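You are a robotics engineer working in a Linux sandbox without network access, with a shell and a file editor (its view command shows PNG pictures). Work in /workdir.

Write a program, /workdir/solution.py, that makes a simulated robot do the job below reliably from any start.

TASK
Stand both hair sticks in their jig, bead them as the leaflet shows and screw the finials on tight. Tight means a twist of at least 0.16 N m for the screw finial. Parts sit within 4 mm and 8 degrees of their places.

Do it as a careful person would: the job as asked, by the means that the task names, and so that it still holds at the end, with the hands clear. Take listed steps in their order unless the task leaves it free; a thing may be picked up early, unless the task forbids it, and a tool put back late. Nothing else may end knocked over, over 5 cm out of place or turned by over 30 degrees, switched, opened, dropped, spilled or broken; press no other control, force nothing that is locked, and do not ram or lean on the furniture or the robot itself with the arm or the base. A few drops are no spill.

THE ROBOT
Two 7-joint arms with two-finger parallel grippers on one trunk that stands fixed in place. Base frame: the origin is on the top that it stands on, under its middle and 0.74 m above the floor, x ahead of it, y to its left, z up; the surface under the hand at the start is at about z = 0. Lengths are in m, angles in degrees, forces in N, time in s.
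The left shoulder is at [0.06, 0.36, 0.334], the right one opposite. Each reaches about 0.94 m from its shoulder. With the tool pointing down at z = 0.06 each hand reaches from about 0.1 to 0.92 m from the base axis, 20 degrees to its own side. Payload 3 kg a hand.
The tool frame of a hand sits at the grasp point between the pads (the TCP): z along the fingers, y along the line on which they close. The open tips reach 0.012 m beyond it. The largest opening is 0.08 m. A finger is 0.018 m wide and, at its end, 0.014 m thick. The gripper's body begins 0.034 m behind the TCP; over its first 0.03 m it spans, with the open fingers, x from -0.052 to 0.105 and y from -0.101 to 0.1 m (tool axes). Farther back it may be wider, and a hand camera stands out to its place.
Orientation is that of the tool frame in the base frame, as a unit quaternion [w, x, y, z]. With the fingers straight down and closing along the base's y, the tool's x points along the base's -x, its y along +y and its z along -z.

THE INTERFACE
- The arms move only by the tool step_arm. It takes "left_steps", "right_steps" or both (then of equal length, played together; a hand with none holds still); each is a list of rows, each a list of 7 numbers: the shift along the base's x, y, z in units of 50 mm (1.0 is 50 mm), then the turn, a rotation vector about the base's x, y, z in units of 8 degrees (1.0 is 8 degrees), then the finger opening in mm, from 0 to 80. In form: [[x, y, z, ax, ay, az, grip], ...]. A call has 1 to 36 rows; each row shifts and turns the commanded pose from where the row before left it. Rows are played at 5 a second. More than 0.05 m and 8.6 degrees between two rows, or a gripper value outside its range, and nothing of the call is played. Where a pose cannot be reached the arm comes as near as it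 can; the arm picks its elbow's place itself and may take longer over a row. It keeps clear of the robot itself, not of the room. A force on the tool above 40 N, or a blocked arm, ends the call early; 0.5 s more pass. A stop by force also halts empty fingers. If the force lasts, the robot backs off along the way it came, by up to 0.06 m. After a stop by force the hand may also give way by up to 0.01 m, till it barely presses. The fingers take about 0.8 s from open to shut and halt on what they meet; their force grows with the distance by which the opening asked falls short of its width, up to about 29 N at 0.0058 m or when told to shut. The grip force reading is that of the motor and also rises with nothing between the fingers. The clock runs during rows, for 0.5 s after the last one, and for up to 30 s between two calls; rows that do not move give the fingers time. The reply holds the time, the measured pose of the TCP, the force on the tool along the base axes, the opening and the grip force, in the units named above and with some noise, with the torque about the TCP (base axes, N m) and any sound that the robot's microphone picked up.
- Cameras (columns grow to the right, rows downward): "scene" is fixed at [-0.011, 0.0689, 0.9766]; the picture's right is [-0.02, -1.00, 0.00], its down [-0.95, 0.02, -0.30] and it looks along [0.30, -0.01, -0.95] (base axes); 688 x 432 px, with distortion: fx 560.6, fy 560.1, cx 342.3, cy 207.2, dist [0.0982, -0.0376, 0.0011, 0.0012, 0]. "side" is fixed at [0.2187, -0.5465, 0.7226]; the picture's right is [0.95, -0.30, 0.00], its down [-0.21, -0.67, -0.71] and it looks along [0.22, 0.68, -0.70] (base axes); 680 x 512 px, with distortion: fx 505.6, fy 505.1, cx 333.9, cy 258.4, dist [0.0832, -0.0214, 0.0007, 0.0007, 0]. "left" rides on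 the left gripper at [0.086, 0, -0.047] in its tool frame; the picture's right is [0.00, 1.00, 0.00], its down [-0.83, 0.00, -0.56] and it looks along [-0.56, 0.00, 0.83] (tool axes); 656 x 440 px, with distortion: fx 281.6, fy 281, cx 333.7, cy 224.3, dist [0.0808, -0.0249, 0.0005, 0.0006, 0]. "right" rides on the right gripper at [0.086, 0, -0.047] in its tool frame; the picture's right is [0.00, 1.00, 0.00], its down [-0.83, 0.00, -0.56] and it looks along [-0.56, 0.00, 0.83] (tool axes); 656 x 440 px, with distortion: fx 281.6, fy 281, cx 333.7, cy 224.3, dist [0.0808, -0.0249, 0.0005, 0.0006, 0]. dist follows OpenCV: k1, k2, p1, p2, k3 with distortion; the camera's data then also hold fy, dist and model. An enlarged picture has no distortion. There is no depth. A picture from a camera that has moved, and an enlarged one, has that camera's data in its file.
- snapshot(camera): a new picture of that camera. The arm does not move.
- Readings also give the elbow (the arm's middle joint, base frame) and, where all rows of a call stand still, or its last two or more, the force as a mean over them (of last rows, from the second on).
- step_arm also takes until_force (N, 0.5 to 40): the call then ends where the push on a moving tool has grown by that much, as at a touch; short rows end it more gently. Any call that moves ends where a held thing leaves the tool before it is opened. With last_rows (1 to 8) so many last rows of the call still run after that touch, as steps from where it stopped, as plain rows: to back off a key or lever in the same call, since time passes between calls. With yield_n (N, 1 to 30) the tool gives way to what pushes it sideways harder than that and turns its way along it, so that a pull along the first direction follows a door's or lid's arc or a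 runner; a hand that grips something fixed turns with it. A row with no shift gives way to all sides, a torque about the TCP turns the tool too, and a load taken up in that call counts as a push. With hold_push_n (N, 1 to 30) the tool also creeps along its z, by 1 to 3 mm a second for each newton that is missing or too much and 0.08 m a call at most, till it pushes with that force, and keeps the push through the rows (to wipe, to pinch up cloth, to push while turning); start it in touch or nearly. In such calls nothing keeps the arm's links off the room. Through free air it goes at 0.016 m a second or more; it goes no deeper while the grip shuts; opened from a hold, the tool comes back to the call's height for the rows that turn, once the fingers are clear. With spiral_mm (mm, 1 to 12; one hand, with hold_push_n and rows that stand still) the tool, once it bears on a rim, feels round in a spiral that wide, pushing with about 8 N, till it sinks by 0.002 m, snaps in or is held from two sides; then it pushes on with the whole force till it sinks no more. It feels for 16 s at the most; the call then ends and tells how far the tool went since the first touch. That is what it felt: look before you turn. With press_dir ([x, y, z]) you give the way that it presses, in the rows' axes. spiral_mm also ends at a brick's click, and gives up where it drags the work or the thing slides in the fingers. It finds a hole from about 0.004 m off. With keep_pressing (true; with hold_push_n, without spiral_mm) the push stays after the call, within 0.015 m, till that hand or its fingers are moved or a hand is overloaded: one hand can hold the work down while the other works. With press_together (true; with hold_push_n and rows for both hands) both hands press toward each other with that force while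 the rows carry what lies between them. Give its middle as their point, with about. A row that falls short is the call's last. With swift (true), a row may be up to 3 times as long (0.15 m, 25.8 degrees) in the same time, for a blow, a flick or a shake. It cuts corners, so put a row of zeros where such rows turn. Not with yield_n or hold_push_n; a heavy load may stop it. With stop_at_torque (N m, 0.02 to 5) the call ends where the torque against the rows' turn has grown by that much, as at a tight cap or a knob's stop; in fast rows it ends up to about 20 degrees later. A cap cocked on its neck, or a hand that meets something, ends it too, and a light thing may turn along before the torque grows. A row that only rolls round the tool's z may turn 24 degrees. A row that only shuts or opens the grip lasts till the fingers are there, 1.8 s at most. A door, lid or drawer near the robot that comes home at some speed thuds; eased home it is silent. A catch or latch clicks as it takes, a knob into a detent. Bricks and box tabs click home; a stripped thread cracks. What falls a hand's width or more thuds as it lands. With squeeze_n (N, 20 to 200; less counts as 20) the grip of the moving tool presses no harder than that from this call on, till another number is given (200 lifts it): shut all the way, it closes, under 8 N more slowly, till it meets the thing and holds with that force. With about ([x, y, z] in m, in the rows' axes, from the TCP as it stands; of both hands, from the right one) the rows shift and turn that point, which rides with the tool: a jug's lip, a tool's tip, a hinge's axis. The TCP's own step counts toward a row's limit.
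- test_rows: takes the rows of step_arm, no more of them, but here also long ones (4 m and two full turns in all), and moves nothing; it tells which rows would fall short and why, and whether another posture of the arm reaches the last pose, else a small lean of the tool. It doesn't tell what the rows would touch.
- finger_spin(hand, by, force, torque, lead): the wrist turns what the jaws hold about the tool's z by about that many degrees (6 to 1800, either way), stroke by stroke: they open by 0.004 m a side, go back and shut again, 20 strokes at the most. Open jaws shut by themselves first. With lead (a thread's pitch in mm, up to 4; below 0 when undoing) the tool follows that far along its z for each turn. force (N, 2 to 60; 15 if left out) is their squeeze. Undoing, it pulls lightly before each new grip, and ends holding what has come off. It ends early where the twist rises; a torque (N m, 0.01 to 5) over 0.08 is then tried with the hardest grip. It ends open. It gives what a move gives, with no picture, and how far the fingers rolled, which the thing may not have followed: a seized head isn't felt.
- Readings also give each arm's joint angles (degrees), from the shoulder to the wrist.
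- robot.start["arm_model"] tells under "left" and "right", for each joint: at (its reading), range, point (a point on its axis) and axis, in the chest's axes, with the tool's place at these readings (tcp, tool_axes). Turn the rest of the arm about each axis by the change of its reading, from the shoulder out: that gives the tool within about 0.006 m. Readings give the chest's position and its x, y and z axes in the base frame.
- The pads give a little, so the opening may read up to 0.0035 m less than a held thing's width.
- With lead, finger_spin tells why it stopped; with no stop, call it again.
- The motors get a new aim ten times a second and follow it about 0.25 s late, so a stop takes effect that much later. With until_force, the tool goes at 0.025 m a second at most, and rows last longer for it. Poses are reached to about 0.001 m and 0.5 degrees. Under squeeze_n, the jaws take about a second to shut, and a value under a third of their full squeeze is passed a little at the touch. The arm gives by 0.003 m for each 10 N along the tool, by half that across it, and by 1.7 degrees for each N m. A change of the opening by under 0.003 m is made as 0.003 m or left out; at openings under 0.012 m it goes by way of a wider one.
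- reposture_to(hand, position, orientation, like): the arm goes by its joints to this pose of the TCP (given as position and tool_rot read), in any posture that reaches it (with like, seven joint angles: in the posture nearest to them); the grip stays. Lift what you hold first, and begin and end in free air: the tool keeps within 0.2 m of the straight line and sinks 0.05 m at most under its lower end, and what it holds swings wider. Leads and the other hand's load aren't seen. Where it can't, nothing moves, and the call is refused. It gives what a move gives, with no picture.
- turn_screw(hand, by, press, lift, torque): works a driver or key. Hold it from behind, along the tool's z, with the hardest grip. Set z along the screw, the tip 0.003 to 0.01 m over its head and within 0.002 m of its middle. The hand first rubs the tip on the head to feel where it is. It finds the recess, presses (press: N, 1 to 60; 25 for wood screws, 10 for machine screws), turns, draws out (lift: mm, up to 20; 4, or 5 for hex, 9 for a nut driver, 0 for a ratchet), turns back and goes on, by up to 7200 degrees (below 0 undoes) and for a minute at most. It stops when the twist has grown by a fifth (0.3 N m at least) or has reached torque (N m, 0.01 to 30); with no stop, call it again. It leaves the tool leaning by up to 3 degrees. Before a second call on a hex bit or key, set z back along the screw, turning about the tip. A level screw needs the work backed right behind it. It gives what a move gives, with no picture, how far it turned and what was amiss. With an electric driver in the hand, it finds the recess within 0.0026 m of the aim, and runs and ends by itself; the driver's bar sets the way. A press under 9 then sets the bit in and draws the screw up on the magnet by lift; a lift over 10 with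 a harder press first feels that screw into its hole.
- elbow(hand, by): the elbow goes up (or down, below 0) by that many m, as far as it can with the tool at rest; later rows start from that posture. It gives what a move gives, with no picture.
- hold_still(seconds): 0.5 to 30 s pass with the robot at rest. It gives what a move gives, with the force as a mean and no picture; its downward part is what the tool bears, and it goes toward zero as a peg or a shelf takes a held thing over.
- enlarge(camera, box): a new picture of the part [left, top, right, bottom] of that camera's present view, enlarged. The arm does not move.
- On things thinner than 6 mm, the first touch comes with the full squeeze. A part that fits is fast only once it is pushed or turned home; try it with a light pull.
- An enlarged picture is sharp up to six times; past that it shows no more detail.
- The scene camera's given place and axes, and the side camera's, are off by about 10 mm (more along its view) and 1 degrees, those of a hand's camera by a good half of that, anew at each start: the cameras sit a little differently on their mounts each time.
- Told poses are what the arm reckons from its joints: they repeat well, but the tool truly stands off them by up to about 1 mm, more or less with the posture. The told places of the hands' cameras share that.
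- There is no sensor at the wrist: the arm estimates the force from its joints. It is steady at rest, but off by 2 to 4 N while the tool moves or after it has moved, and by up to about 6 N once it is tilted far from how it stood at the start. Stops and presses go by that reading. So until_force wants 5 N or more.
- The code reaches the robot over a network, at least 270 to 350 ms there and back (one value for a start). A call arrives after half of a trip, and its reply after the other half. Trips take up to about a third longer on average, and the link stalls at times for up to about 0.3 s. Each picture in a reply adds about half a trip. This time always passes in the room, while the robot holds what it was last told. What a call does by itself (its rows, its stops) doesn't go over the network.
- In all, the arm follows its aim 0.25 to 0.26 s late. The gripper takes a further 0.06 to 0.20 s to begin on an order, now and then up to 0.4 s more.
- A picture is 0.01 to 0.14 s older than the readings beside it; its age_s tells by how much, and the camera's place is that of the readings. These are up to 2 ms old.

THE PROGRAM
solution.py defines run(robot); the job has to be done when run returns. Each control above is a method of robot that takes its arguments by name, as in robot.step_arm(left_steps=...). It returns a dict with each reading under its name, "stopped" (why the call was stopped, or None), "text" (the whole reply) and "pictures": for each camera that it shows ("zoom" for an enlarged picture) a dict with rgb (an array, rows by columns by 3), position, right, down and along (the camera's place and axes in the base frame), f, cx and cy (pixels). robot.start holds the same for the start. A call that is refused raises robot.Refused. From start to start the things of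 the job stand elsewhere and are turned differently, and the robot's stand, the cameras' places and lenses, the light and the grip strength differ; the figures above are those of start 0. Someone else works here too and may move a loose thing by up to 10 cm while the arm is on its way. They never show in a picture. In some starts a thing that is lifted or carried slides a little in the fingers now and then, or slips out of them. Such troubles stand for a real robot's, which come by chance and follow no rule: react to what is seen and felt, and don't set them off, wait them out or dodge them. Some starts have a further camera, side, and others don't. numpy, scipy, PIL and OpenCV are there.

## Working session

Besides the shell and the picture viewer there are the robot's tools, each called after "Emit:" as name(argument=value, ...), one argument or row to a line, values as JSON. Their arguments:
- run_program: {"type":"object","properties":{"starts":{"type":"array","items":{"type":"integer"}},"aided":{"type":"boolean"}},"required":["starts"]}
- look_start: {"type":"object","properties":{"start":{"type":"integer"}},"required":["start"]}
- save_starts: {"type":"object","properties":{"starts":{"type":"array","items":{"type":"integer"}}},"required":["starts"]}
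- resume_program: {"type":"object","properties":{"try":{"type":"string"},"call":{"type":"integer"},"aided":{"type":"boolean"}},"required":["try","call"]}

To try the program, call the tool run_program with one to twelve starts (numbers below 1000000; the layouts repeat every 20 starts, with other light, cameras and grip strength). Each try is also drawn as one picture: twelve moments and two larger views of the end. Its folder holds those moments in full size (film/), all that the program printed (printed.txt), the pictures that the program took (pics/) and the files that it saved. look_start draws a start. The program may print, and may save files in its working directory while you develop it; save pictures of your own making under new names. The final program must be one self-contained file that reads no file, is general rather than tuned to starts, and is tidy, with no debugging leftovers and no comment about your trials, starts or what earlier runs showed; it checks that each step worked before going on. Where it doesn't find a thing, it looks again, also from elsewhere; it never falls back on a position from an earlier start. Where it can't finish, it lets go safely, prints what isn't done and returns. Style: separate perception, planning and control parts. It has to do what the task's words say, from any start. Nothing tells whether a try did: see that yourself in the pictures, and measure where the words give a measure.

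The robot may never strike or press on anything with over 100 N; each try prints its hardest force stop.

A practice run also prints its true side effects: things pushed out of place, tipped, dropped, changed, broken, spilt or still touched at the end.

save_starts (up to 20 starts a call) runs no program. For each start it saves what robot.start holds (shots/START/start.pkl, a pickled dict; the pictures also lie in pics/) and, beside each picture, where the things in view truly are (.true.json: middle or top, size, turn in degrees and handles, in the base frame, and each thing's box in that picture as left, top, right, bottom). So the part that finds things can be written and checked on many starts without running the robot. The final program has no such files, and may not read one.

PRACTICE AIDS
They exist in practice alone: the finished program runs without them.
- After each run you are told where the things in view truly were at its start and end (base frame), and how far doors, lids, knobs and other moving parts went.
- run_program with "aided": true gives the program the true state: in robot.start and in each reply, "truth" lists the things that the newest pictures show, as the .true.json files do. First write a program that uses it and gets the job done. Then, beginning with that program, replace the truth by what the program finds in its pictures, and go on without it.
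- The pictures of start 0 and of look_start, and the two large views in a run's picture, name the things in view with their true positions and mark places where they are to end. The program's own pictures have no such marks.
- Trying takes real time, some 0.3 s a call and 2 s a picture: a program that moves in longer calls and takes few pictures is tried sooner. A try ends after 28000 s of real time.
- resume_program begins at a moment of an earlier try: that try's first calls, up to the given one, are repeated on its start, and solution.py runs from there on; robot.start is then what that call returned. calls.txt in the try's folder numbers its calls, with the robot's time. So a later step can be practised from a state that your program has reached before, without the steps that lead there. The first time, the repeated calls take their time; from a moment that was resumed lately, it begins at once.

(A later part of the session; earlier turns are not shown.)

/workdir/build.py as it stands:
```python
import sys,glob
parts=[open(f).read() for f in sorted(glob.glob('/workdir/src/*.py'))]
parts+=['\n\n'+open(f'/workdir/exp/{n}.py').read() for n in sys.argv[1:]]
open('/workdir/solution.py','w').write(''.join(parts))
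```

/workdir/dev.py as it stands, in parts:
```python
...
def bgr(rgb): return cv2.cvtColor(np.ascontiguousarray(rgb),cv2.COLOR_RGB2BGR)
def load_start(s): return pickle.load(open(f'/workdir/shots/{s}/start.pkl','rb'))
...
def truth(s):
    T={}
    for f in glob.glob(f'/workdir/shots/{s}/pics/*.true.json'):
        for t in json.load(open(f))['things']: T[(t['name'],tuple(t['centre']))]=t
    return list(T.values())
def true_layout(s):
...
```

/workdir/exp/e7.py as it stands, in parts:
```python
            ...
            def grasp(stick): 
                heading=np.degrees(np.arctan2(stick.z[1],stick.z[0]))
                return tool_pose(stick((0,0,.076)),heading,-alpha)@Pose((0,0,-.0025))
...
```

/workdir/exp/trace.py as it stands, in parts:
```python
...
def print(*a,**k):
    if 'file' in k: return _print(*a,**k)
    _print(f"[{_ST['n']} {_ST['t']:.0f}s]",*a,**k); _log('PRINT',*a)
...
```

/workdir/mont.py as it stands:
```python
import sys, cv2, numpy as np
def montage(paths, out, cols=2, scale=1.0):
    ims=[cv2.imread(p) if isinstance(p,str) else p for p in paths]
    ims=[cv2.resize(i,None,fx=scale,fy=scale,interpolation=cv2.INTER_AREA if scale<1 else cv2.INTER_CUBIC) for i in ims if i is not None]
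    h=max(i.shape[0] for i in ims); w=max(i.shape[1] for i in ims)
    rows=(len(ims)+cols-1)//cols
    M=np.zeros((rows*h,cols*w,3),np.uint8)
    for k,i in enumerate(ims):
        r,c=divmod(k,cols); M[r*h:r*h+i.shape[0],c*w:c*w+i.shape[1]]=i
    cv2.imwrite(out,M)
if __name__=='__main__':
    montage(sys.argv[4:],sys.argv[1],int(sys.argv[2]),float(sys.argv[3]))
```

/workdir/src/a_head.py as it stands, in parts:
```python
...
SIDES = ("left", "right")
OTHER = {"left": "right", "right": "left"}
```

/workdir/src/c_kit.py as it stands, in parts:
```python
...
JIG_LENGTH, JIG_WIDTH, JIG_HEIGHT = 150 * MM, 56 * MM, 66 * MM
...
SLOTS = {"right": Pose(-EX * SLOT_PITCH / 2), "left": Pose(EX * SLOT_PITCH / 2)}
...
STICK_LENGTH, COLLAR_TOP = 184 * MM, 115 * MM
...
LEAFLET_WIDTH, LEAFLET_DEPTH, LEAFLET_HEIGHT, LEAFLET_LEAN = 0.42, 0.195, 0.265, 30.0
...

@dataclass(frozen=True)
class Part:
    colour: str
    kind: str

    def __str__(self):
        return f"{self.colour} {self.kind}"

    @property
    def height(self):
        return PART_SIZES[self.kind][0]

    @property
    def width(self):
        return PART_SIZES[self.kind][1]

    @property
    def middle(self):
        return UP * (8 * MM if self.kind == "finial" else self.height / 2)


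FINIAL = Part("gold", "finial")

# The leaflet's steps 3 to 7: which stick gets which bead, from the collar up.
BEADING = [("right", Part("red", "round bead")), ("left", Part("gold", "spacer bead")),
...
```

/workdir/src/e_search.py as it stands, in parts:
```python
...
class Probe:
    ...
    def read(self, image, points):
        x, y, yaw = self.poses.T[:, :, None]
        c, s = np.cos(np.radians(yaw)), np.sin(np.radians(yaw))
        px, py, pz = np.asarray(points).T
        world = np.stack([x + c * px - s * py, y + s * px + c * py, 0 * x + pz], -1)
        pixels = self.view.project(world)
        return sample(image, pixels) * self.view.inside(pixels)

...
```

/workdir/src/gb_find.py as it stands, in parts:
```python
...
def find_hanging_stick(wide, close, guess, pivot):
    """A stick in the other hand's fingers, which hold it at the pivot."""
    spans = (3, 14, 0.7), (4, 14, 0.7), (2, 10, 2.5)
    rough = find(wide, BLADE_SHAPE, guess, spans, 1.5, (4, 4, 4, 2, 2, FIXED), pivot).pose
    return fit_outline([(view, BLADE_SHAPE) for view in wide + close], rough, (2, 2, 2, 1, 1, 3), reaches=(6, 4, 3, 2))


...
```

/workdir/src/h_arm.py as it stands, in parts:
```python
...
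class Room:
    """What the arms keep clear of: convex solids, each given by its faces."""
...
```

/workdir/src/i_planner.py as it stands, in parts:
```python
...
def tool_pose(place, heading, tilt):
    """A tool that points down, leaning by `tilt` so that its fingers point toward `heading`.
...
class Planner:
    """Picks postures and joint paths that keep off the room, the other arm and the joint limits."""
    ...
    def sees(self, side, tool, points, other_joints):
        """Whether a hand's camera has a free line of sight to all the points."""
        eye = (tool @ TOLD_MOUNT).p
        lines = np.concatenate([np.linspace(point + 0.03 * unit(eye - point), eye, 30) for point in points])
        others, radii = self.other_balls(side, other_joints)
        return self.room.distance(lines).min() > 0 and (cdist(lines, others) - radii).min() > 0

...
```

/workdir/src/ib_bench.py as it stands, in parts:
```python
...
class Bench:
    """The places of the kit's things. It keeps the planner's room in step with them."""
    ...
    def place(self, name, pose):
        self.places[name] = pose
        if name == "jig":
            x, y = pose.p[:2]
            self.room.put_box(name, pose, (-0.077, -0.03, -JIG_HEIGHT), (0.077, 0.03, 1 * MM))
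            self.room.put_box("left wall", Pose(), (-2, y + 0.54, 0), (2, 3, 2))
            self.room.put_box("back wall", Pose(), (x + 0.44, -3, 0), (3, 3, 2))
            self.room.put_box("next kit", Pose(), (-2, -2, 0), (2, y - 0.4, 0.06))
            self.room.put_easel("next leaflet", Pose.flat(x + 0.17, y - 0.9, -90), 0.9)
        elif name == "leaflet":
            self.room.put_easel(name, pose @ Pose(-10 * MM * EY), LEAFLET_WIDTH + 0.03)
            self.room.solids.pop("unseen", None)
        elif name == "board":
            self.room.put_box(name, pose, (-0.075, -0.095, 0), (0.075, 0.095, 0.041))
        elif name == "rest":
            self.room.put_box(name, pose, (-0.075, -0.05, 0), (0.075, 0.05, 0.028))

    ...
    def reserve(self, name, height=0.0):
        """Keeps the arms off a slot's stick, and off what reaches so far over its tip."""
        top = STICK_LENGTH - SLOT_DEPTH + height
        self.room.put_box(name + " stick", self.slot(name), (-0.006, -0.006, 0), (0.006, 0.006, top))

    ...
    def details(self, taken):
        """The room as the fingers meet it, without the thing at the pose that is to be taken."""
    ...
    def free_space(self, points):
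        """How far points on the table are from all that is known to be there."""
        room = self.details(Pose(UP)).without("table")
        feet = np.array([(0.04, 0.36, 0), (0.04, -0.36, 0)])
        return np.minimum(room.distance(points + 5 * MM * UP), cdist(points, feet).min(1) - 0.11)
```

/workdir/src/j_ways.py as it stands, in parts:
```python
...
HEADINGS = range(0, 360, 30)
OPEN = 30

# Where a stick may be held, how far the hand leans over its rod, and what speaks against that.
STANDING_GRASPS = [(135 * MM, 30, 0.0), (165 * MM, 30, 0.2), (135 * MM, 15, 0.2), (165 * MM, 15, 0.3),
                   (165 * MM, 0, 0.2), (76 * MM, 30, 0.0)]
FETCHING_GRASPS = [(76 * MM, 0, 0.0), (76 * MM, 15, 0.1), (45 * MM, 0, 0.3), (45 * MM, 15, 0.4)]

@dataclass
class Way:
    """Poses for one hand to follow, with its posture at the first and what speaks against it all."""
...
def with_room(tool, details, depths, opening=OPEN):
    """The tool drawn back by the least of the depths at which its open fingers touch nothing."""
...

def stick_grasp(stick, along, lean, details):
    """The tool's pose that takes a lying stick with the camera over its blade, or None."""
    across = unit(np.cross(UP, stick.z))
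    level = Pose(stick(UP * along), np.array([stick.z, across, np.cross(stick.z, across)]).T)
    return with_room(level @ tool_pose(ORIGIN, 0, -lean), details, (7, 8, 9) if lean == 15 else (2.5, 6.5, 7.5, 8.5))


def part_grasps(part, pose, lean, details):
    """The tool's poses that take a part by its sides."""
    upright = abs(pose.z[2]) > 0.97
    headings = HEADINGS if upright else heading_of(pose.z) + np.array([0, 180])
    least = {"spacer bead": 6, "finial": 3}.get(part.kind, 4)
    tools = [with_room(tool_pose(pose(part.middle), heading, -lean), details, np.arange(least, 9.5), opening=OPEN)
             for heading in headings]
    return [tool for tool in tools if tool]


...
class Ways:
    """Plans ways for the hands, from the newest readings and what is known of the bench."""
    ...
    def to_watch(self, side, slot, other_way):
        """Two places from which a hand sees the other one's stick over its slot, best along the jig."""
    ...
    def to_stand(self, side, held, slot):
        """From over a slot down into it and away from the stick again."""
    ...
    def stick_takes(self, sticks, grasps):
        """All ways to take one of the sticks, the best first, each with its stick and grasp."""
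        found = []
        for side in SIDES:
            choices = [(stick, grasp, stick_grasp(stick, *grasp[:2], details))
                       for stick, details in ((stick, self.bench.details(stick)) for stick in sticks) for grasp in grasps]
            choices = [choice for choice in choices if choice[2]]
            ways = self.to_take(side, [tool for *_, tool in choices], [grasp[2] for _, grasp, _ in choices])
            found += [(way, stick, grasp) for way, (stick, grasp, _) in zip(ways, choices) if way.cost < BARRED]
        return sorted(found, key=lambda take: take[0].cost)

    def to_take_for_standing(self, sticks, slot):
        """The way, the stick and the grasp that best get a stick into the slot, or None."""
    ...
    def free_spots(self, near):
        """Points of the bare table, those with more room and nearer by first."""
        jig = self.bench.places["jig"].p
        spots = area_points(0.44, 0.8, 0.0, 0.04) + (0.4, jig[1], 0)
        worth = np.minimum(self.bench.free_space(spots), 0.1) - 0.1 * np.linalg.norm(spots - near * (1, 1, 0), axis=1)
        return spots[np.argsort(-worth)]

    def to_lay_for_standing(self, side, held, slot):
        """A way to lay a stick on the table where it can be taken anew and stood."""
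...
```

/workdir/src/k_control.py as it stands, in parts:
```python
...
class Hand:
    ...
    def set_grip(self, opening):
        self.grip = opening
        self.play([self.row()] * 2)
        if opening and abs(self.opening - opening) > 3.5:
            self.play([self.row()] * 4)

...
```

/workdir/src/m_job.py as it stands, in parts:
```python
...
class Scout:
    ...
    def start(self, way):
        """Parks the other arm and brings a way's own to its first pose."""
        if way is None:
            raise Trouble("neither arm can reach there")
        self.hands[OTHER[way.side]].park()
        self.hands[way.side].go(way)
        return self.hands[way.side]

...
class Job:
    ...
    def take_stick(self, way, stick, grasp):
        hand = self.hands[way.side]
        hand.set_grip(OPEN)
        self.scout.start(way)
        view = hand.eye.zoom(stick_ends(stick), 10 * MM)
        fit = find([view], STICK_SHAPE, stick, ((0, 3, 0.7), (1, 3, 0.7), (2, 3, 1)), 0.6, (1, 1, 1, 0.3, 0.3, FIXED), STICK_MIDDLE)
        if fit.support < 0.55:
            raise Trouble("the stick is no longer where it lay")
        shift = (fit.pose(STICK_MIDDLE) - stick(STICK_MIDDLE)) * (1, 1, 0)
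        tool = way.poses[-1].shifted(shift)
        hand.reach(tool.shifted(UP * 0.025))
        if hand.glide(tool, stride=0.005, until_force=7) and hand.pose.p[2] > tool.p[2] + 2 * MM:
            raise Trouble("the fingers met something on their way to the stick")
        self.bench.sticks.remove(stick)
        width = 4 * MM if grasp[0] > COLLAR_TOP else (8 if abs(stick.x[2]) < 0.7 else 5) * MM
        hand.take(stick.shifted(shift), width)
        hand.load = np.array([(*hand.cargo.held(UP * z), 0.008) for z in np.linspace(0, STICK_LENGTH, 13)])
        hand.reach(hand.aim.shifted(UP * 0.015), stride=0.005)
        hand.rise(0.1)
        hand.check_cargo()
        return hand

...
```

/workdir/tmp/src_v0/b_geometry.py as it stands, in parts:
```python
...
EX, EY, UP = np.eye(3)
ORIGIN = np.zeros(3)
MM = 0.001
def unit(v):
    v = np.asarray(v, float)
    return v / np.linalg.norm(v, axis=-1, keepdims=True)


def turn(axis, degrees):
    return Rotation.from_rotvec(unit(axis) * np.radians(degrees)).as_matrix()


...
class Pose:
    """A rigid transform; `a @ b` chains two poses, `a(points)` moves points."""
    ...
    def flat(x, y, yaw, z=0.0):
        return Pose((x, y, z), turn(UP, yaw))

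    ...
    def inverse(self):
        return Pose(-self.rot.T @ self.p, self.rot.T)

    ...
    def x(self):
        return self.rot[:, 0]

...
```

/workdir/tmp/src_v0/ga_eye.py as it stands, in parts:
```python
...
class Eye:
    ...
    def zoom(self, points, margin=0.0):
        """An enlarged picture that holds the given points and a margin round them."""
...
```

View /workdir/runs/015_start2/film.png

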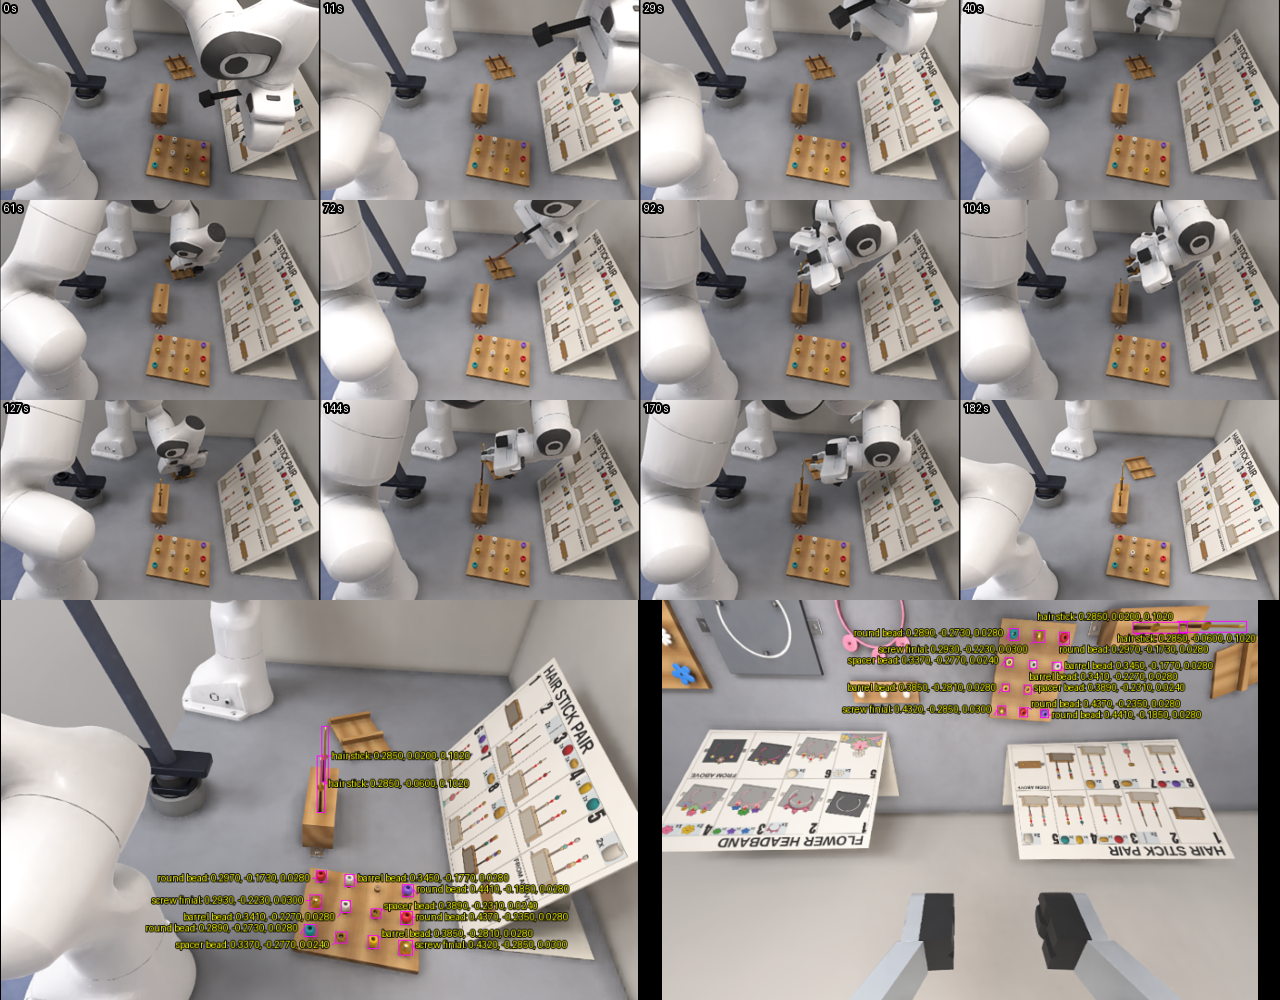

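```bash
cd /workdir && python3 - <<'E'
import re
p='src/i_planner.py'; s=open(p).read()
s=s.replace("point + 0.03 * unit(eye - point), eye, 30)","point + 0.06 * unit(eye - point), eye, 30)")
open(p,'w').write(s)
E
cat > tmp/w.py <<'E'
from dev import *
import time
JX=pickle.load(open('/workdir/tmp/jigxy.pkl','rb'))
def setup(s):
    st=load_start(s); pl=Planner(st); b=Bench(pl.room); L=true_layout(s)
    b.place('jig',Pose.flat(*JX[s][:2],90,JIG_HEIGHT))
    for n in('leaflet','board','rest'): b.place(n,L[n])
    rd=dict(st)
    for side in SIDES: rd[side+'_joint angles']=Planner.RESTING.copy()
    b.sticks=[]
    for t in truth(s):
        if t['name']=='hair stick':
            f=Pose.flat(*t['centre'][:2],t['yaw']-90,0.0253)
            b.sticks.append(f@Pose((-0.092,0,0),np.array([EY,UP,EX]).T))
    return pl,b,Ways(pl,b,rd),rd
def d(w): return None if w is None else f'{w.side} {w.cost:.2f} p {np.round(w.poses[-1].p,3)} z {np.round(w.poses[0].z,2)}'
E
python3 - <<'E'
exec(open('tmp/w.py').read())
pl,b,W,rd=setup(5)
print(b.places['jig'].p,[ (s.p,s.z) for s in b.sticks], b.places['leaflet'].p, b.places['board'].p)
slot=b.slot('right')
print(W.to_take_for_standing(b.sticks,slot))
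takes=W.stick_takes(b.sticks,FETCHING_GRASPS); print([(d(w),g) for w,_,g in takes])
w,st,g=takes[0]; held=w.poses[-1].inverse()@st; b.sticks.remove(st)
sp=W.free_spots(slot.p)[:24]; print(np.c_[sp[:,:2],b.free_space(sp)])
lying = [Pose.flat(*spot[:2], yaw, 7 * MM) @ Pose(-0.11 * EX, np.array([EY, UP, EX]).T) for spot in sp for yaw in range(0, 360, 45)]
lying = [stick for stick in lying if b.free_space(stick(np.outer(np.linspace(0, 0.2, 9), UP)) * (1, 1, 0)).min() > 0.035]
print(len(lying))
for g in STANDING_GRASPS: print(g,stick_grasp(lying[0],*g[:2],b.details(lying[0])) is not None)
E
```

```text
[0.2335 0.0338 0.066 ] [(array([0.0982, 0.2369, 0.0253]), array([ 0.0523, -0.9986,  0.    ])), (array([0.1482, 0.2399, 0.0253]), array([ 0.0523, -0.9986,  0.    ]))] [0.3752 0.1502 0.    ] [ 0.2719 -0.1723  0.    ]
None
[('right 0.50 p [0.152 0.164 0.028] z [ 0.  0. -1.]', (0.076, 0, 0.0)), ('right 0.89 p [0.152 0.162 0.032] z [-0.01  0.26 -0.97]', (0.076, 15, 0.1)), ('right 1.34 p [0.102 0.159 0.032] z [-0.01  0.26 -0.97]', (0.076, 15, 0.1)), ('right 1.36 p [0.151 0.193 0.032] z [-0.01  0.26 -0.97]', (0.045, 15, 0.4)), ('right 2.72 p [0.102 0.161 0.028] z [ 0.  0. -1.]', (0.076, 0, 0.0))]
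[[ 0.5    -0.1662  0.1043]
 [ 0.5    -0.2062  0.1237]
 [ 0.54   -0.1662  0.1092]
 [ 0.5    -0.2462  0.1168]
 [ 0.46   -0.1662  0.0913]
 [ 0.54   -0.2062  0.1335]
 [ 0.26    0.1938  0.083 ]
 [ 0.26    0.2337  0.0864]
 [ 0.54   -0.2462  0.12  ]
 [ 0.26    0.2738  0.0885]
 [ 0.58   -0.1662  0.0935]
 [ 0.46   -0.2062  0.0843]
 [ 0.58   -0.2062  0.0935]
 [ 0.26    0.3138  0.0844]
 [ 0.58   -0.2462  0.0935]
 [ 0.46   -0.2462  0.0774]
 [ 0.26    0.3538  0.0796]
 [ 0.5    -0.2863  0.08  ]
 [ 0.22    0.4338  0.0845]
 [ 0.22    0.3138  0.0707]
 [ 0.54   -0.2863  0.08  ]
 [ 0.3     0.1938  0.0594]
 [ 0.58   -0.1263  0.0744]
 [ 0.54   -0.1263  0.0695]]
53
(0.135, 30, 0.0) False
(0.165, 30, 0.2) False
(0.135, 15, 0.2) True
(0.165, 15, 0.3) True
(0.165, 0, 0.2) True
(0.076, 30, 0.0) False
```

```bash
cd /workdir && python3 - <<'E'
exec(open('tmp/w.py').read())
for s in (5,17,8,9,10,4):
  pl,b,W,rd=setup(s)
  print(s,b.places['jig'].p, b.places['leaflet'].p, b.places['leaflet'].yaw)
  st=b.sticks[0]
  for name in SLOTS:
    slot=b.slot(name)
    out=[]
    for g in STANDING_GRASPS:
        t=stick_grasp(st,*g[:2],Room())
        for side in SIDES:
            w=W.to_stand(side,t.inverse()@st,slot)
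            out.append('  -- ' if w is None else f'{w.cost:5.1f}')
    print('  ',name,' '.join(out))
    b.reserve(name)
E
```

```text
5 [0.2335 0.0338 0.066 ] [0.3752 0.1502 0.    ] -83.0
   right   0.4   0.4   0.3   0.3   --    --    --    --    --    --    --    -- 
   left   0.9   0.9   0.6   0.6   --    --    --    --    --    --    --    -- 
17 [0.276 0.085 0.066] [ 0.4612 -0.0328  0.    ] -83.0
   right   0.3   0.3   0.3   0.3   --    --    --    --    --    --    1.9   1.9
   left   0.6   0.6   0.6   0.6   --    --    --    --    --    --    --    -- 
8 [ 0.288  -0.0205  0.066 ] [0.4632 0.0662 0.    ] -83.0
   right   0.3   0.3   0.3   0.3   --    --    1.9   1.8   --    --    1.4   1.4
   left   0.6   0.6   0.6   0.6   --    --    --    --    --    --    1.4   1.4
9 [0.2342 0.041  0.066 ] [0.444  0.0511 0.    ] -96.00000000000001
   right   0.3   0.3   0.3   0.3   2.4   2.4   0.6   0.6   --    --    1.4   1.4
   left   0.6   0.6   0.6   0.6   1.3   1.4   0.3   0.3   --    --    1.4   1.4
10 [0.3002 0.0748 0.066 ] [0.4586 0.1621 0.    ] -102.0
   right   3.1   --    0.9   1.0   --    --    --    --    --    --    --    -- 
   left   1.0   1.1   0.6   0.6   --    --    --    --    --    --    --    -- 
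4 [0.2875 0.0293 0.066 ] [ 0.4636 -0.0891  0.    ] -78.0
   right   0.4   0.4   0.3   0.3   --    --    --    --    --    --    --    -- 
   left   1.6   1.6   0.6   0.6   --    --    --    --    --    --    --    -- 
```

```bash
cd /workdir && sed -i 's/(7, 8, 9) if lean == 15 else (2.5, 6.5, 7.5, 8.5))/(7, 8, 9) if lean == 15 else (2.5, 6.5, 7.5, 8.5, 9.5, 10.2))/' src/j_ways.py && cat > tmp/w2.py <<'E'
exec(open('tmp/w.py').read())
import sys
for s in map(int,sys.argv[1:]):
  t=time.time(); pl,b,W,rd=setup(s); out=[]
  for name in SLOTS:
    slot=b.slot(name)
    take=W.to_take_for_standing(b.sticks,slot)
    if take is None:
        takes=W.stick_takes(b.sticks,FETCHING_GRASPS)
        if not takes: out.append('NOFETCH'); break
        w,st,g=takes[0]; held=w.poses[-1].inverse()@st; b.sticks.remove(st)
        lay=W.to_lay_for_standing(w.side,held,slot)
        out.append(f'fetch {w.side} {w.cost:.1f} {g[:2]} lay {d(lay)}')
        if lay is None: break
        take=W.to_take_for_standing([lay.poses[1]@held],slot)
    else: b.sticks.remove(take[1])
    w,st,g=take; held=w.poses[-1].inverse()@st
    ws=W.to_stand(w.side,held,slot); rd[w.side+'_joint angles']=ws.joints
    wa=W.to_watch(OTHER[w.side],slot,ws); rd[w.side+'_joint angles']=Planner.RESTING.copy()
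    out.append(f'{name}: {w.side} {w.cost:.1f} {g[:2]} stand {ws.cost:.1f} watch {wa and round(wa.cost,1)}')
    b.reserve(name)
  print(s,' | '.join(out),f'{time.time()-t:.0f}s',flush=True)
E
(python3 - 0 1 2 3 4 5 6 7 8 9 < tmp/w2.py > tmp/o1 2>&1 &) ; python3 - 10 11 12 13 14 15 16 17 18 19 < tmp/w2.py > tmp/o2 2>&1; sleep 15; cat tmp/o1 tmp/o2
```

```text
0 right: right 0.6 (0.135, 30) stand 0.3 watch 1.7 | left: right 2.1 (0.135, 30) stand 0.6 watch 1.4 6s
1 right: right 0.7 (0.135, 30) stand 0.3 watch 2.1 | left: right 2.2 (0.165, 30) stand 0.6 watch 1.9 7s
2 right: left 0.4 (0.135, 30) stand 0.3 watch 1.6 | left: left 0.4 (0.135, 30) stand 0.6 watch 1.7 6s
3 right: left 0.8 (0.135, 30) stand 0.3 watch 2.1 | NOFETCH 4s
4 right: right 0.8 (0.135, 30) stand 0.4 watch 1.7 | left: right 2.0 (0.165, 30) stand 0.6 watch 1.5 7s
5 fetch right 0.5 (0.076, 0) lay right 2.75 p [ 0.476 -0.27   0.009] z [ 0.  0. -1.] | right: right 0.3 (0.135, 30) stand 0.6 watch 2.8 | fetch right 1.6 (0.076, 15) lay right 0.82 p [ 0.563 -0.269  0.014] z [ 0.18 -0.18 -0.97] | left: right 1.0 (0.165, 30) stand 0.3 watch 2.7 27s
6 right: left 0.8 (0.135, 30) stand 0.3 watch 1.7 | left: left 1.1 (0.135, 30) stand 1.0 watch 2.2 3s
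7 right: left 0.8 (0.135, 30) stand 0.3 watch 1.5 | left: left 1.4 (0.135, 15) stand 0.3 watch 1.6 7s
8 right: right 1.5 (0.076, 30) stand 1.4 watch 2.7 | left: right 1.5 (0.076, 30) stand 1.4 watch 3.6 4s
9 right: right 1.4 (0.076, 30) stand 1.4 watch 4.1 | left: left 2.5 (0.076, 30) stand 1.5 watch 2.6 3s
10 fetch right 0.7 (0.076, 0) lay right 0.97 p [ 0.534 -0.205  0.009] z [ 0.  0. -1.] | right: left 1.2 (0.165, 30) stand 1.3 watch 1.5 | fetch right 1.1 (0.045, 0) lay right 0.98 p [0.38  0.29  0.009] z [ 0.  0. -1.] | left: left 1.0 (0.165, 30) stand 0.3 watch 1.7 22s
11 right: right 0.6 (0.135, 30) stand 0.3 watch 1.6 | left: right 1.1 (0.165, 30) stand 0.6 watch 1.6 7s
12 right: left 1.8 (0.135, 30) stand 0.3 watch 1.5 | left: left 2.4 (0.135, 30) stand 0.8 watch 1.5 3s
13 right: right 0.8 (0.135, 30) stand 0.3 watch 2.6 | left: right 2.0 (0.135, 30) stand 0.6 watch 2.7 6s
14 right: right 0.9 (0.135, 30) stand 0.3 watch 2.2 | left: right 1.5 (0.076, 30) stand 1.4 watch 5.9 5s
15 right: left 0.9 (0.165, 30) stand 0.3 watch 2.0 | left: left 2.3 (0.135, 15) stand 0.7 watch 2.2 6s
16 right: right 1.8 (0.135, 15) stand 0.4 watch 2.2 | left: left 2.0 (0.076, 30) stand 1.5 watch 2.6 5s
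17 right: right 3.3 (0.165, 30) stand 0.3 watch 1.6 | fetch right 0.7 (0.045, 0) lay right 0.72 p [0.355 0.365 0.009] z [ 0.  0. -1.] | left: left 0.1 (0.135, 30) stand 0.3 watch 1.6 14s
18 right: right 1.7 (0.135, 30) stand 0.3 watch 1.6 | left: left 2.4 (0.135, 30) stand 0.6 watch 2.1 7s
19 right: right 0.7 (0.135, 15) stand 0.3 watch 2.4 | fetch right 1.0 (0.045, 15) lay None 3s
```

```bash
cd /workdir && python3 - <<'E'
exec(open('tmp/w.py').read())
for s in (3,19):
    pl,b,W,rd=setup(s)
    print(s,b.places['jig'].p,[ (x.p,x.yaw) for x in b.sticks], 'leaf',b.places['leaflet'].p,b.places['leaflet'].yaw, b.places['board'].p)
    for k,st in enumerate(b.sticks):
        print(k,[(w.side[0],round(w.cost,1),g[:2]) for w,_,g in W.stick_takes([st],STANDING_GRASPS+FETCHING_GRASPS)])
    b.reserve('right')
    for k,st in enumerate(b.sticks):
        print(k,[(w.side[0],round(w.cost,1),g[:2]) for w,_,g in W.stick_takes([st],STANDING_GRASPS+FETCHING_GRASPS)])
E
python3 - <<'E'
import os; os.chdir('/workdir')
exec(open('dev.py').read())
montage([bgr(load_start(s)['pictures']['scene']['rgb']) for s in (3,19)],'tmp/m.png',2,1.0)
E
```

```text
3 [0.2365 0.0273 0.066 ] [(array([0.3228, 0.3329, 0.0253]), 2.0000000000000067), (array([0.3728, 0.3349, 0.0253]), 2.0000000000000067)] leaf [0.4539 0.1126 0.    ] -85.0 [ 0.273  -0.1694  0.    ]
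0 [('r', np.float64(0.6), (0.076, 0)), ('r', np.float64(0.7), (0.076, 15)), ('r', np.float64(0.8), (0.165, 0)), ('l', np.float64(0.9), (0.135, 30)), ('r', np.float64(0.9), (0.135, 30)), ('r', np.float64(0.9), (0.045, 0)), ('r', np.float64(1.2), (0.165, 15)), ('l', np.float64(1.3), (0.165, 15)), ('l', np.float64(1.4), (0.135, 15)), ('r', np.float64(1.5), (0.076, 30)), ('l', np.float64(1.8), (0.076, 30)), ('l', np.float64(1.8), (0.165, 0)), ('l', np.float64(2.0), (0.076, 15)), ('l', np.float64(2.3), (0.165, 30)), ('r', np.float64(2.4), (0.165, 30))]
1 []
0 [('r', np.float64(0.7), (0.076, 15)), ('r', np.float64(0.8), (0.165, 0)), ('l', np.float64(0.8), (0.135, 30)), ('r', np.float64(0.9), (0.045, 0)), ('r', np.float64(1.0), (0.045, 15)), ('l', np.float64(1.3), (0.165, 15)), ('l', np.float64(1.4), (0.135, 15)), ('r', np.float64(1.5), (0.076, 30)), ('r', np.float64(1.7), (0.135, 15)), ('l', np.float64(1.8), (0.076, 30)), ('l', np.float64(1.8), (0.165, 0)), ('l', np.float64(2.0), (0.076, 15)), ('l', np.float64(2.3), (0.165, 30))]
1 []
19 [0.2205 0.0335 0.066 ] [(array([0.2862, 0.296 , 0.0253]), 31.999999999999993), (array([0.3292, 0.322 , 0.0253]), 31.999999999999993)] leaf [0.4555 0.0463 0.    ] -89.00000000000001 [ 0.2411 -0.1716  0.    ]
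0 [('r', np.float64(0.7), (0.076, 15)), ('r', np.float64(0.7), (0.135, 15)), ('l', np.float64(0.8), (0.135, 15)), ('r', np.float64(1.2), (0.045, 15)), ('l', np.float64(1.2), (0.135, 30)), ('l', np.float64(1.3), (0.076, 15)), ('r', np.float64(1.4), (0.135, 30)), ('l', np.float64(1.4), (0.076, 30)), ('r', np.float64(1.4), (0.076, 30)), ('l', np.float64(1.6), (0.165, 0)), ('r', np.float64(1.6), (0.076, 0)), ('r', np.float64(1.7), (0.165, 0)), ('r', np.float64(1.9), (0.045, 0)), ('l', np.float64(2.0), (0.165, 15)), ('r', np.float64(2.0), (0.165, 15)), ('l', np.float64(2.2), (0.045, 15))]
1 [('r', np.float64(1.0), (0.045, 15)), ('l', np.float64(1.6), (0.045, 15)), ('r', np.float64(1.7), (0.076, 15)), ('l', np.float64(1.8), (0.076, 0)), ('l', np.float64(1.9), (0.076, 15)), ('r', np.float64(1.9), (0.076, 0)), ('r', np.float64(2.5), (0.045, 0)), ('l', np.float64(4.7), (0.045, 0))]
0 [('r', np.float64(0.7), (0.076, 15)), ('r', np.float64(0.7), (0.135, 15)), ('l', np.float64(0.8), (0.135, 15)), ('r', np.float64(1.2), (0.045, 15)), ('l', np.float64(1.2), (0.135, 30)), ('l', np.float64(1.3), (0.076, 15)), ('r', np.float64(1.4), (0.135, 30)), ('l', np.float64(1.4), (0.076, 30)), ('r', np.float64(1.4), (0.076, 30)), ('l', np.float64(1.5), (0.165, 0)), ('r', np.float64(1.7), (0.165, 0)), ('r', np.float64(1.9), (0.045, 0)), ('l', np.float64(2.0), (0.165, 15)), ('r', np.float64(2.0), (0.165, 15)), ('l', np.float64(2.2), (0.045, 15)), ('r', np.float64(3.9), (0.076, 0))]
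1 [('r', np.float64(1.0), (0.045, 15)), ('l', np.float64(1.6), (0.045, 15)), ('r', np.float64(1.7), (0.076, 15)), ('l', np.float64(1.8), (0.076, 0)), ('l', np.float64(1.9), (0.076, 15)), ('r', np.float64(1.9), (0.076, 0)), ('r', np.float64(2.5), (0.045, 0)), ('l', np.float64(4.7), (0.045, 0))]
```

View /workdir/tmp/m.png

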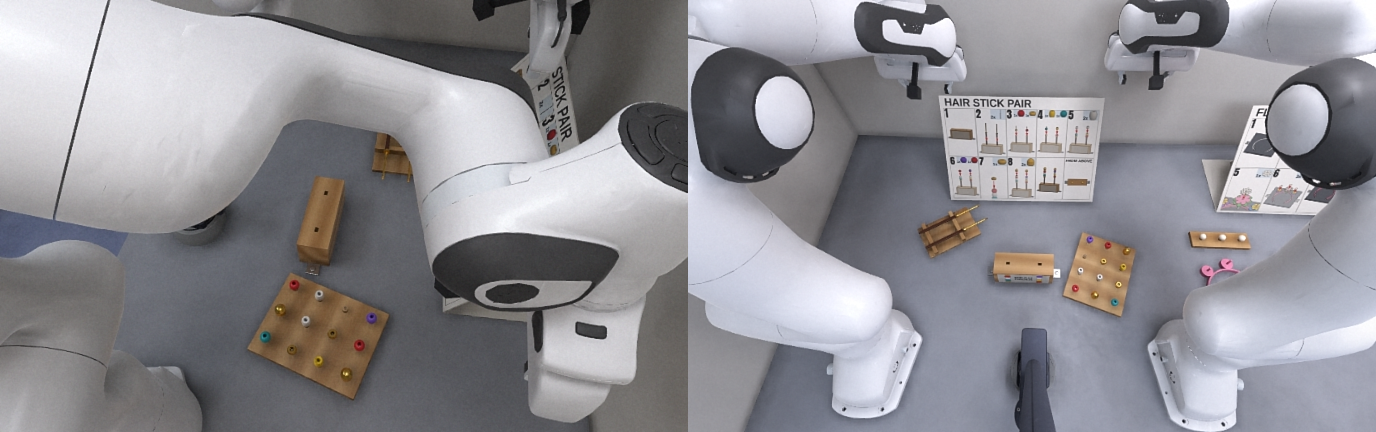

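```bash
cd /workdir && python3 - <<'E'
p='src/j_ways.py'; s=open(p).read()
old=s[s.index("# Where a stick may be held"):s.index("@dataclass\nclass Way:")]
new='''
@dataclass(frozen=True)
class StickGrasp:
    """Where a stick is held, how far the hand leans over its rod and rolls round it, and what speaks against that."""
    along: float
    lean: float
    roll: float
    cost: float

    @property
    def on_rod(self):
        return self.along > COLLAR_TOP


def stick_grasps(*places):
    return [StickGrasp(along * MM, lean, roll, cost + abs(roll) / 15)
            for along, lean, cost in places for roll in ((0, -14, 14) if along * MM > COLLAR_TOP else (0,))]


STANDING_GRASPS = stick_grasps((135, 30, 0.0), (165, 30, 0.2), (135, 15, 0.2), (165, 15, 0.3), (165, 0, 0.2), (76, 30, 0.0))
FETCHING_GRASPS = stick_grasps((76, 0, 0.0), (76, 15, 0.1), (45, 0, 0.3), (45, 15, 0.4), (135, 0, 1.0), (135, 15, 1.0))


'''
s=s.replace(old,new)
old=s[s.index("def stick_grasp(stick, along"):s.index("def part_grasps")]
new='''def stick_grasp(stick, grasp, details):
    """The tool's pose that takes a lying stick with the camera over its blade, or None."""
    across = unit(np.cross(UP, stick.z))
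    level = Pose(stick(UP * grasp.along), np.array([stick.z, across, np.cross(stick.z, across)]).T)
    tool = level @ Pose(rot=turn(EX, grasp.roll)) @ tool_pose(ORIGIN, 0, -grasp.lean)
    depths = (7, 8, 9) if grasp.lean == 15 else (2.5, 6.5, 7.5, 8.5, 9.5, 10.2)
    return with_room(tool, details, depths, STICK_OPEN)


'''
s=s.replace(old,new)
s=s.replace("OPEN = 30\n","OPEN, STICK_OPEN = 30, 24\n")
s=s.replace("stick_grasp(stick, *grasp[:2], details)","stick_grasp(stick, grasp, details)").replace("[grasp[2] for _, grasp, _ in choices]","[grasp.cost for _, grasp, _ in choices]")
open(p,'w').write(s)
p='src/ib_bench.py'; s=open(p).read()
s=s.replace("pose @ Pose(-10 * MM * EY), LEAFLET_WIDTH + 0.03","pose @ Pose(-5 * MM * EY), LEAFLET_WIDTH + 0.02")
open(p,'w').write(s)
p='src/m_job.py'; s=open(p).read()
s=s.replace("4 * MM if grasp[0] > COLLAR_TOP else","4 * MM if grasp.on_rod else").replace("""        hand = self.hands[way.side]
        hand.set_grip(OPEN)
        self.scout.start(way)
        view = hand.eye.zoom(stick_ends""","""        hand = self.hands[way.side]
        hand.set_grip(STICK_OPEN)
        self.scout.start(way)
        view = hand.eye.zoom(stick_ends""")
open(p,'w').write(s)
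p='tmp/w2.py'; s=open(p).read()
s=s.replace("{g[:2]}","{int(g.along*1000),g.lean,g.roll}")
open(p,'w').write(s)
E
(python3 - 0 1 2 3 4 5 6 7 8 9 < tmp/w2.py > tmp/o1 2>&1 &) ; python3 - 10 11 12 13 14 15 16 17 18 19 < tmp/w2.py > tmp/o2 2>&1; sleep 25; cat tmp/o1 tmp/o2
```

```text
0 right: right 0.6 (135, 30, 0) stand 0.3 watch 1.5 | left: right 2.1 (135, 30, 0) stand 0.6 watch 1.4 7s
1 right: right 0.8 (135, 30, 0) stand 0.3 watch 2.1 | left: right 1.4 (135, 15, 0) stand 1.3 watch 1.9 7s
2 right: left 0.4 (135, 30, 0) stand 0.3 watch 1.6 | left: left 0.4 (135, 30, 0) stand 0.6 watch 1.7 8s
3 right: right 0.8 (135, 15, 0) stand 0.3 watch 2.1 | left: left 2.7 (135, 15, 14) stand 0.4 watch 2.0 8s
4 right: right 0.6 (135, 30, 0) stand 0.3 watch 1.7 | left: right 2.7 (165, 30, 0) stand 0.6 watch 1.5 8s
5 fetch right 0.5 (76, 0, 0) lay right 1.19 p [ 0.564 -0.182  0.009] z [ 0.  0. -1.] | right: left 0.4 (135, 30, 0) stand 0.4 watch 2.2 | fetch right 1.6 (76, 15, 0) lay right 0.71 p [ 0.477 -0.269  0.014] z [-0.18 -0.18 -0.97] | left: right 0.3 (135, 30, 0) stand 0.9 watch 5.7 32s
6 right: left 0.8 (135, 30, 0) stand 0.3 watch 1.7 | left: left 1.1 (135, 30, 0) stand 0.7 watch 2.2 4s
7 right: left 0.8 (135, 30, 0) stand 0.3 watch 1.5 | left: left 1.4 (135, 15, 0) stand 0.3 watch 1.6 6s
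8 right: right 1.5 (76, 30, 0) stand 1.4 watch 2.7 | left: right 1.5 (76, 30, 0) stand 1.4 watch 3.6 5s
9 right: right 1.4 (76, 30, 0) stand 1.4 watch 4.1 | left: left 2.5 (76, 30, 0) stand 1.4 watch 3.3 6s
10 right: left 2.5 (135, 15, -14) stand 4.2 watch 1.5 | fetch right 0.7 (76, 0, 0) lay right 0.92 p [ 0.534 -0.205  0.009] z [ 0.  0. -1.] | left: left 1.2 (165, 30, 0) stand 0.3 watch 1.7 19s
11 right: right 0.7 (135, 30, 0) stand 0.3 watch 1.6 | left: right 0.6 (135, 30, 0) stand 0.6 watch 1.6 8s
12 right: left 1.7 (135, 15, 0) stand 0.3 watch 1.5 | left: left 1.8 (135, 30, 0) stand 0.8 watch 1.5 4s
13 right: right 0.8 (135, 30, 0) stand 0.3 watch 2.6 | left: right 2.0 (135, 30, 0) stand 0.6 watch 2.7 8s
14 right: right 0.9 (135, 30, 0) stand 0.3 watch 2.2 | left: right 1.5 (76, 30, 0) stand 1.4 watch 6.3 6s
15 right: left 0.9 (165, 30, 0) stand 0.3 watch 2.0 | left: left 1.7 (135, 15, 0) stand 0.7 watch 2.2 7s
16 right: right 1.8 (135, 15, 0) stand 0.3 watch 2.2 | left: right 1.5 (76, 30, 0) stand 1.4 watch 5.3 5s
17 right: right 2.4 (165, 30, 0) stand 0.3 watch 1.6 | fetch right 0.8 (45, 0, 0) lay right 0.73 p [0.355 0.365 0.009] z [ 0.  0. -1.] | left: left 0.1 (135, 30, 0) stand 0.3 watch 1.6 15s
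18 right: right 1.7 (135, 30, 0) stand 0.3 watch 1.6 | left: left 2.4 (135, 30, 0) stand 0.6 watch 2.1 8s
19 right: right 0.7 (135, 15, 0) stand 0.3 watch 2.4 | left: left 2.7 (135, 15, 14) stand 0.3 watch 2.2 6s
```

```bash
cd /workdir && sed -i 's/rough, (2, 2, 2, 1, 1, 3), reaches=(6, 4, 3, 2))/rough, (2, 2, 2, 1, 1, FIXED), reaches=(6, 4, 3, 2))/' src/gb_find.py && python3 build.py trace
```

```text
(no output)
```

Emit:
run_program(
  starts=[2,5],
  aided=true,
)

```text
start 2: the program ran to its end; ended at 369 s after 213 calls; force stops 0; side effects: none; picture: runs/016_start2/film.png
truly, at the start (base frame, m): hair stick middle [0.333, 0.215, 0.025], turned 23.0 degrees; spacer bead middle [0.389, -0.231, 0.024], turned -95.0 degrees; round bead middle [0.289, -0.273, 0.028], turned -95.0 degrees; barrel bead middle [0.345, -0.177, 0.028], turned -95.0 degrees; round bead middle [0.437, -0.235, 0.028], turned -95.0 degrees; spacer bead middle [0.337, -0.277, 0.024], turned -95.0 degrees; hair stick middle [0.379, 0.234, 0.025], turned 23.0 degrees; round bead middle [0.297, -0.173, 0.028], turned -95.0 degrees; barrel bead middle [0.385, -0.281, 0.028], turned -95.0 degrees; barrel bead middle [0.341, -0.227, 0.028], turned -95.0 degrees; round bead middle [0.441, -0.185, 0.028], turned -95.0 degrees; screw finial middle [0.293, -0.223, 0.03], turned 85.0 degrees; screw finial middle [0.432, -0.285, 0.03], turned 85.0 degrees; bead board middle [0.365, -0.229, 0.013], turned -95.0 degrees; leaflet middle [0.617, -0.049, 0.133], turned -89.0 degrees; snap pearl middle [0.397, -0.5, 0.027], turned 90.0 degrees
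truly, at the end (base frame, m): hair stick middle [0.285, 0.02, 0.102], turned -81.0 degrees; spacer bead middle [0.285, 0.02, 0.129], turned -65.0 degrees; round bead middle [0.289, -0.273, 0.028], turned -95.0 degrees; barrel bead middle [0.345, -0.177, 0.028], turned -95.0 degrees; round bead middle [0.285, -0.06, 0.133], turned -59.0 degrees; spacer bead middle [0.337, -0.277, 0.024], turned -95.0 degrees; hair stick middle [0.286, -0.059, 0.102], turned -90.0 degrees; round bead middle [0.297, -0.173, 0.028], turned -95.0 degrees; barrel bead middle [0.18, 0.18, 0.008], turned 25.0 degrees; barrel bead middle [0.341, -0.227, 0.028], turned -95.0 degrees; round bead middle [0.441, -0.185, 0.028], turned -95.0 degrees; screw finial middle [0.293, -0.223, 0.03], turned 85.0 degrees; screw finial middle [0.432, -0.285, 0.03], turned 85.0 degrees
[157 256s] Trouble at 'thread a yellow barrel bead on the right stick': reposture_to was refused: it found no way there; nothing moved
[176 290s] Trouble at 'thread a yellow barrel bead on the right stick': cannot find a yellow barrel bead
[184 305s] Trouble at 'thread a yellow barrel bead on the right stick': cannot find a yellow barrel bead
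[192 322s] Trouble at 'thread a yellow barrel bead on the right stick': cannot find a yellow barrel bead
[201 341s] Trouble at 'thread a yellow barrel bead on the right stick': cannot find a yellow barrel bead
[210 360s] Trouble at 'thread a yellow barrel bead on the right stick': cannot find a yellow barrel bead
[213 369s] Not done: thread a yellow barrel bead on the right stick; thread a teal round bead on the left stick; thread a white barrel bead on the right stick; thread a white barrel bead on the left stick; thread a purple round bead on the right stick; thread a red round bead on the left stick; thread a gold spacer bead on the left stick; screw a finial on the right stick; screw a finial on the left stick
real 565s cpu 44s

start 5: the program ran to its end; ended at 586 s after 310 calls; force stops 1, the hardest at 40 N; side effects: none; picture: runs/016_start5/film.png
truly, at the start (base frame, m): hair stick middle [0.103, 0.145, 0.025], turned 3.0 degrees; spacer bead middle [0.296, -0.168, 0.024], turned -80.0 degrees; round bead middle [0.21, -0.235, 0.028], turned -80.0 degrees; barrel bead middle [0.239, -0.128, 0.028], turned -80.0 degrees; round bead middle [0.343, -0.159, 0.028], turned -80.0 degrees; spacer bead middle [0.257, -0.226, 0.024], turned -80.0 degrees; hair stick middle [0.153, 0.148, 0.025], turned 3.0 degrees; round bead middle [0.192, -0.136, 0.028], turned -80.0 degrees; barrel bead middle [0.305, -0.217, 0.028], turned -80.0 degrees; barrel bead middle [0.248, -0.177, 0.028], turned -80.0 degrees; round bead middle [0.334, -0.11, 0.028], turned -80.0 degrees; screw finial middle [0.201, -0.185, 0.03], turned 100.0 degrees; screw finial middle [0.352, -0.208, 0.03], turned 100.0 degrees; leaflet middle [0.471, 0.162, 0.133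], turned -83.0 degrees; snap pearl middle [0.347, -0.45, 0.027], turned 90.0 degrees; snap pearl middle [0.347, -0.5, 0.027], turned 90.0 degrees
truly, at the end (base frame, m): hair stick middle [0.553, -0.263, 0.005], turned -135.0 degrees; spacer bead middle [0.296, -0.168, 0.024], turned -80.0 degrees; round bead middle [0.21, -0.235, 0.028], turned -80.0 degrees; barrel bead middle [0.239, -0.128, 0.028], turned -80.0 degrees; round bead middle [0.343, -0.159, 0.028], turned -80.0 degrees; spacer bead middle [0.257, -0.226, 0.024], turned -80.0 degrees; hair stick middle [0.235, -0.01, 0.102], turned -90.0 degrees; round bead middle [0.192, -0.136, 0.028], turned -80.0 degrees; barrel bead middle [0.305, -0.217, 0.028], turned -80.0 degrees; barrel bead middle [0.248, -0.177, 0.028], turned -80.0 degrees; round bead middle [0.334, -0.11, 0.028], turned -80.0 degrees; screw finial middle [0.201, -0.185, 0.03], turned 100.0 degrees; screw finial middle [0.352, -0.208, 0.03], turned 100.0 degrees
[108 205s] Trouble at 'stand the left stick': no hand can take a stick from where it lies
[151 296s] Trouble at 'stand the left stick': no hand can stand a stick from where it lies
[194 364s] Trouble at 'stand the left stick': no hand can take a stick from where it lies
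[225 420s] Trouble at 'stand the left stick': no hand can take a stick from where it lies
[266 494s] Trouble at 'stand the left stick': no hand can take a stick from where it lies
[308 569s] Trouble at 'stand the left stick': no hand can take a stick from where it lies
[310 586s] Not done: stand the left stick; thread a red round bead on the right stick; thread a gold spacer bead on the left stick; thread a yellow barrel bead on the right stick; thread a teal round bead on the left stick; thread a white barrel bead on the right stick; thread a white barrel bead on the left stick; thread a purple round bead on the right stick; thread a red round bead on the left stick; thread a gold spacer bead on the left stick; screw a finial on the right stick; screw a finial on the left stick
real 948s cpu 182s
```

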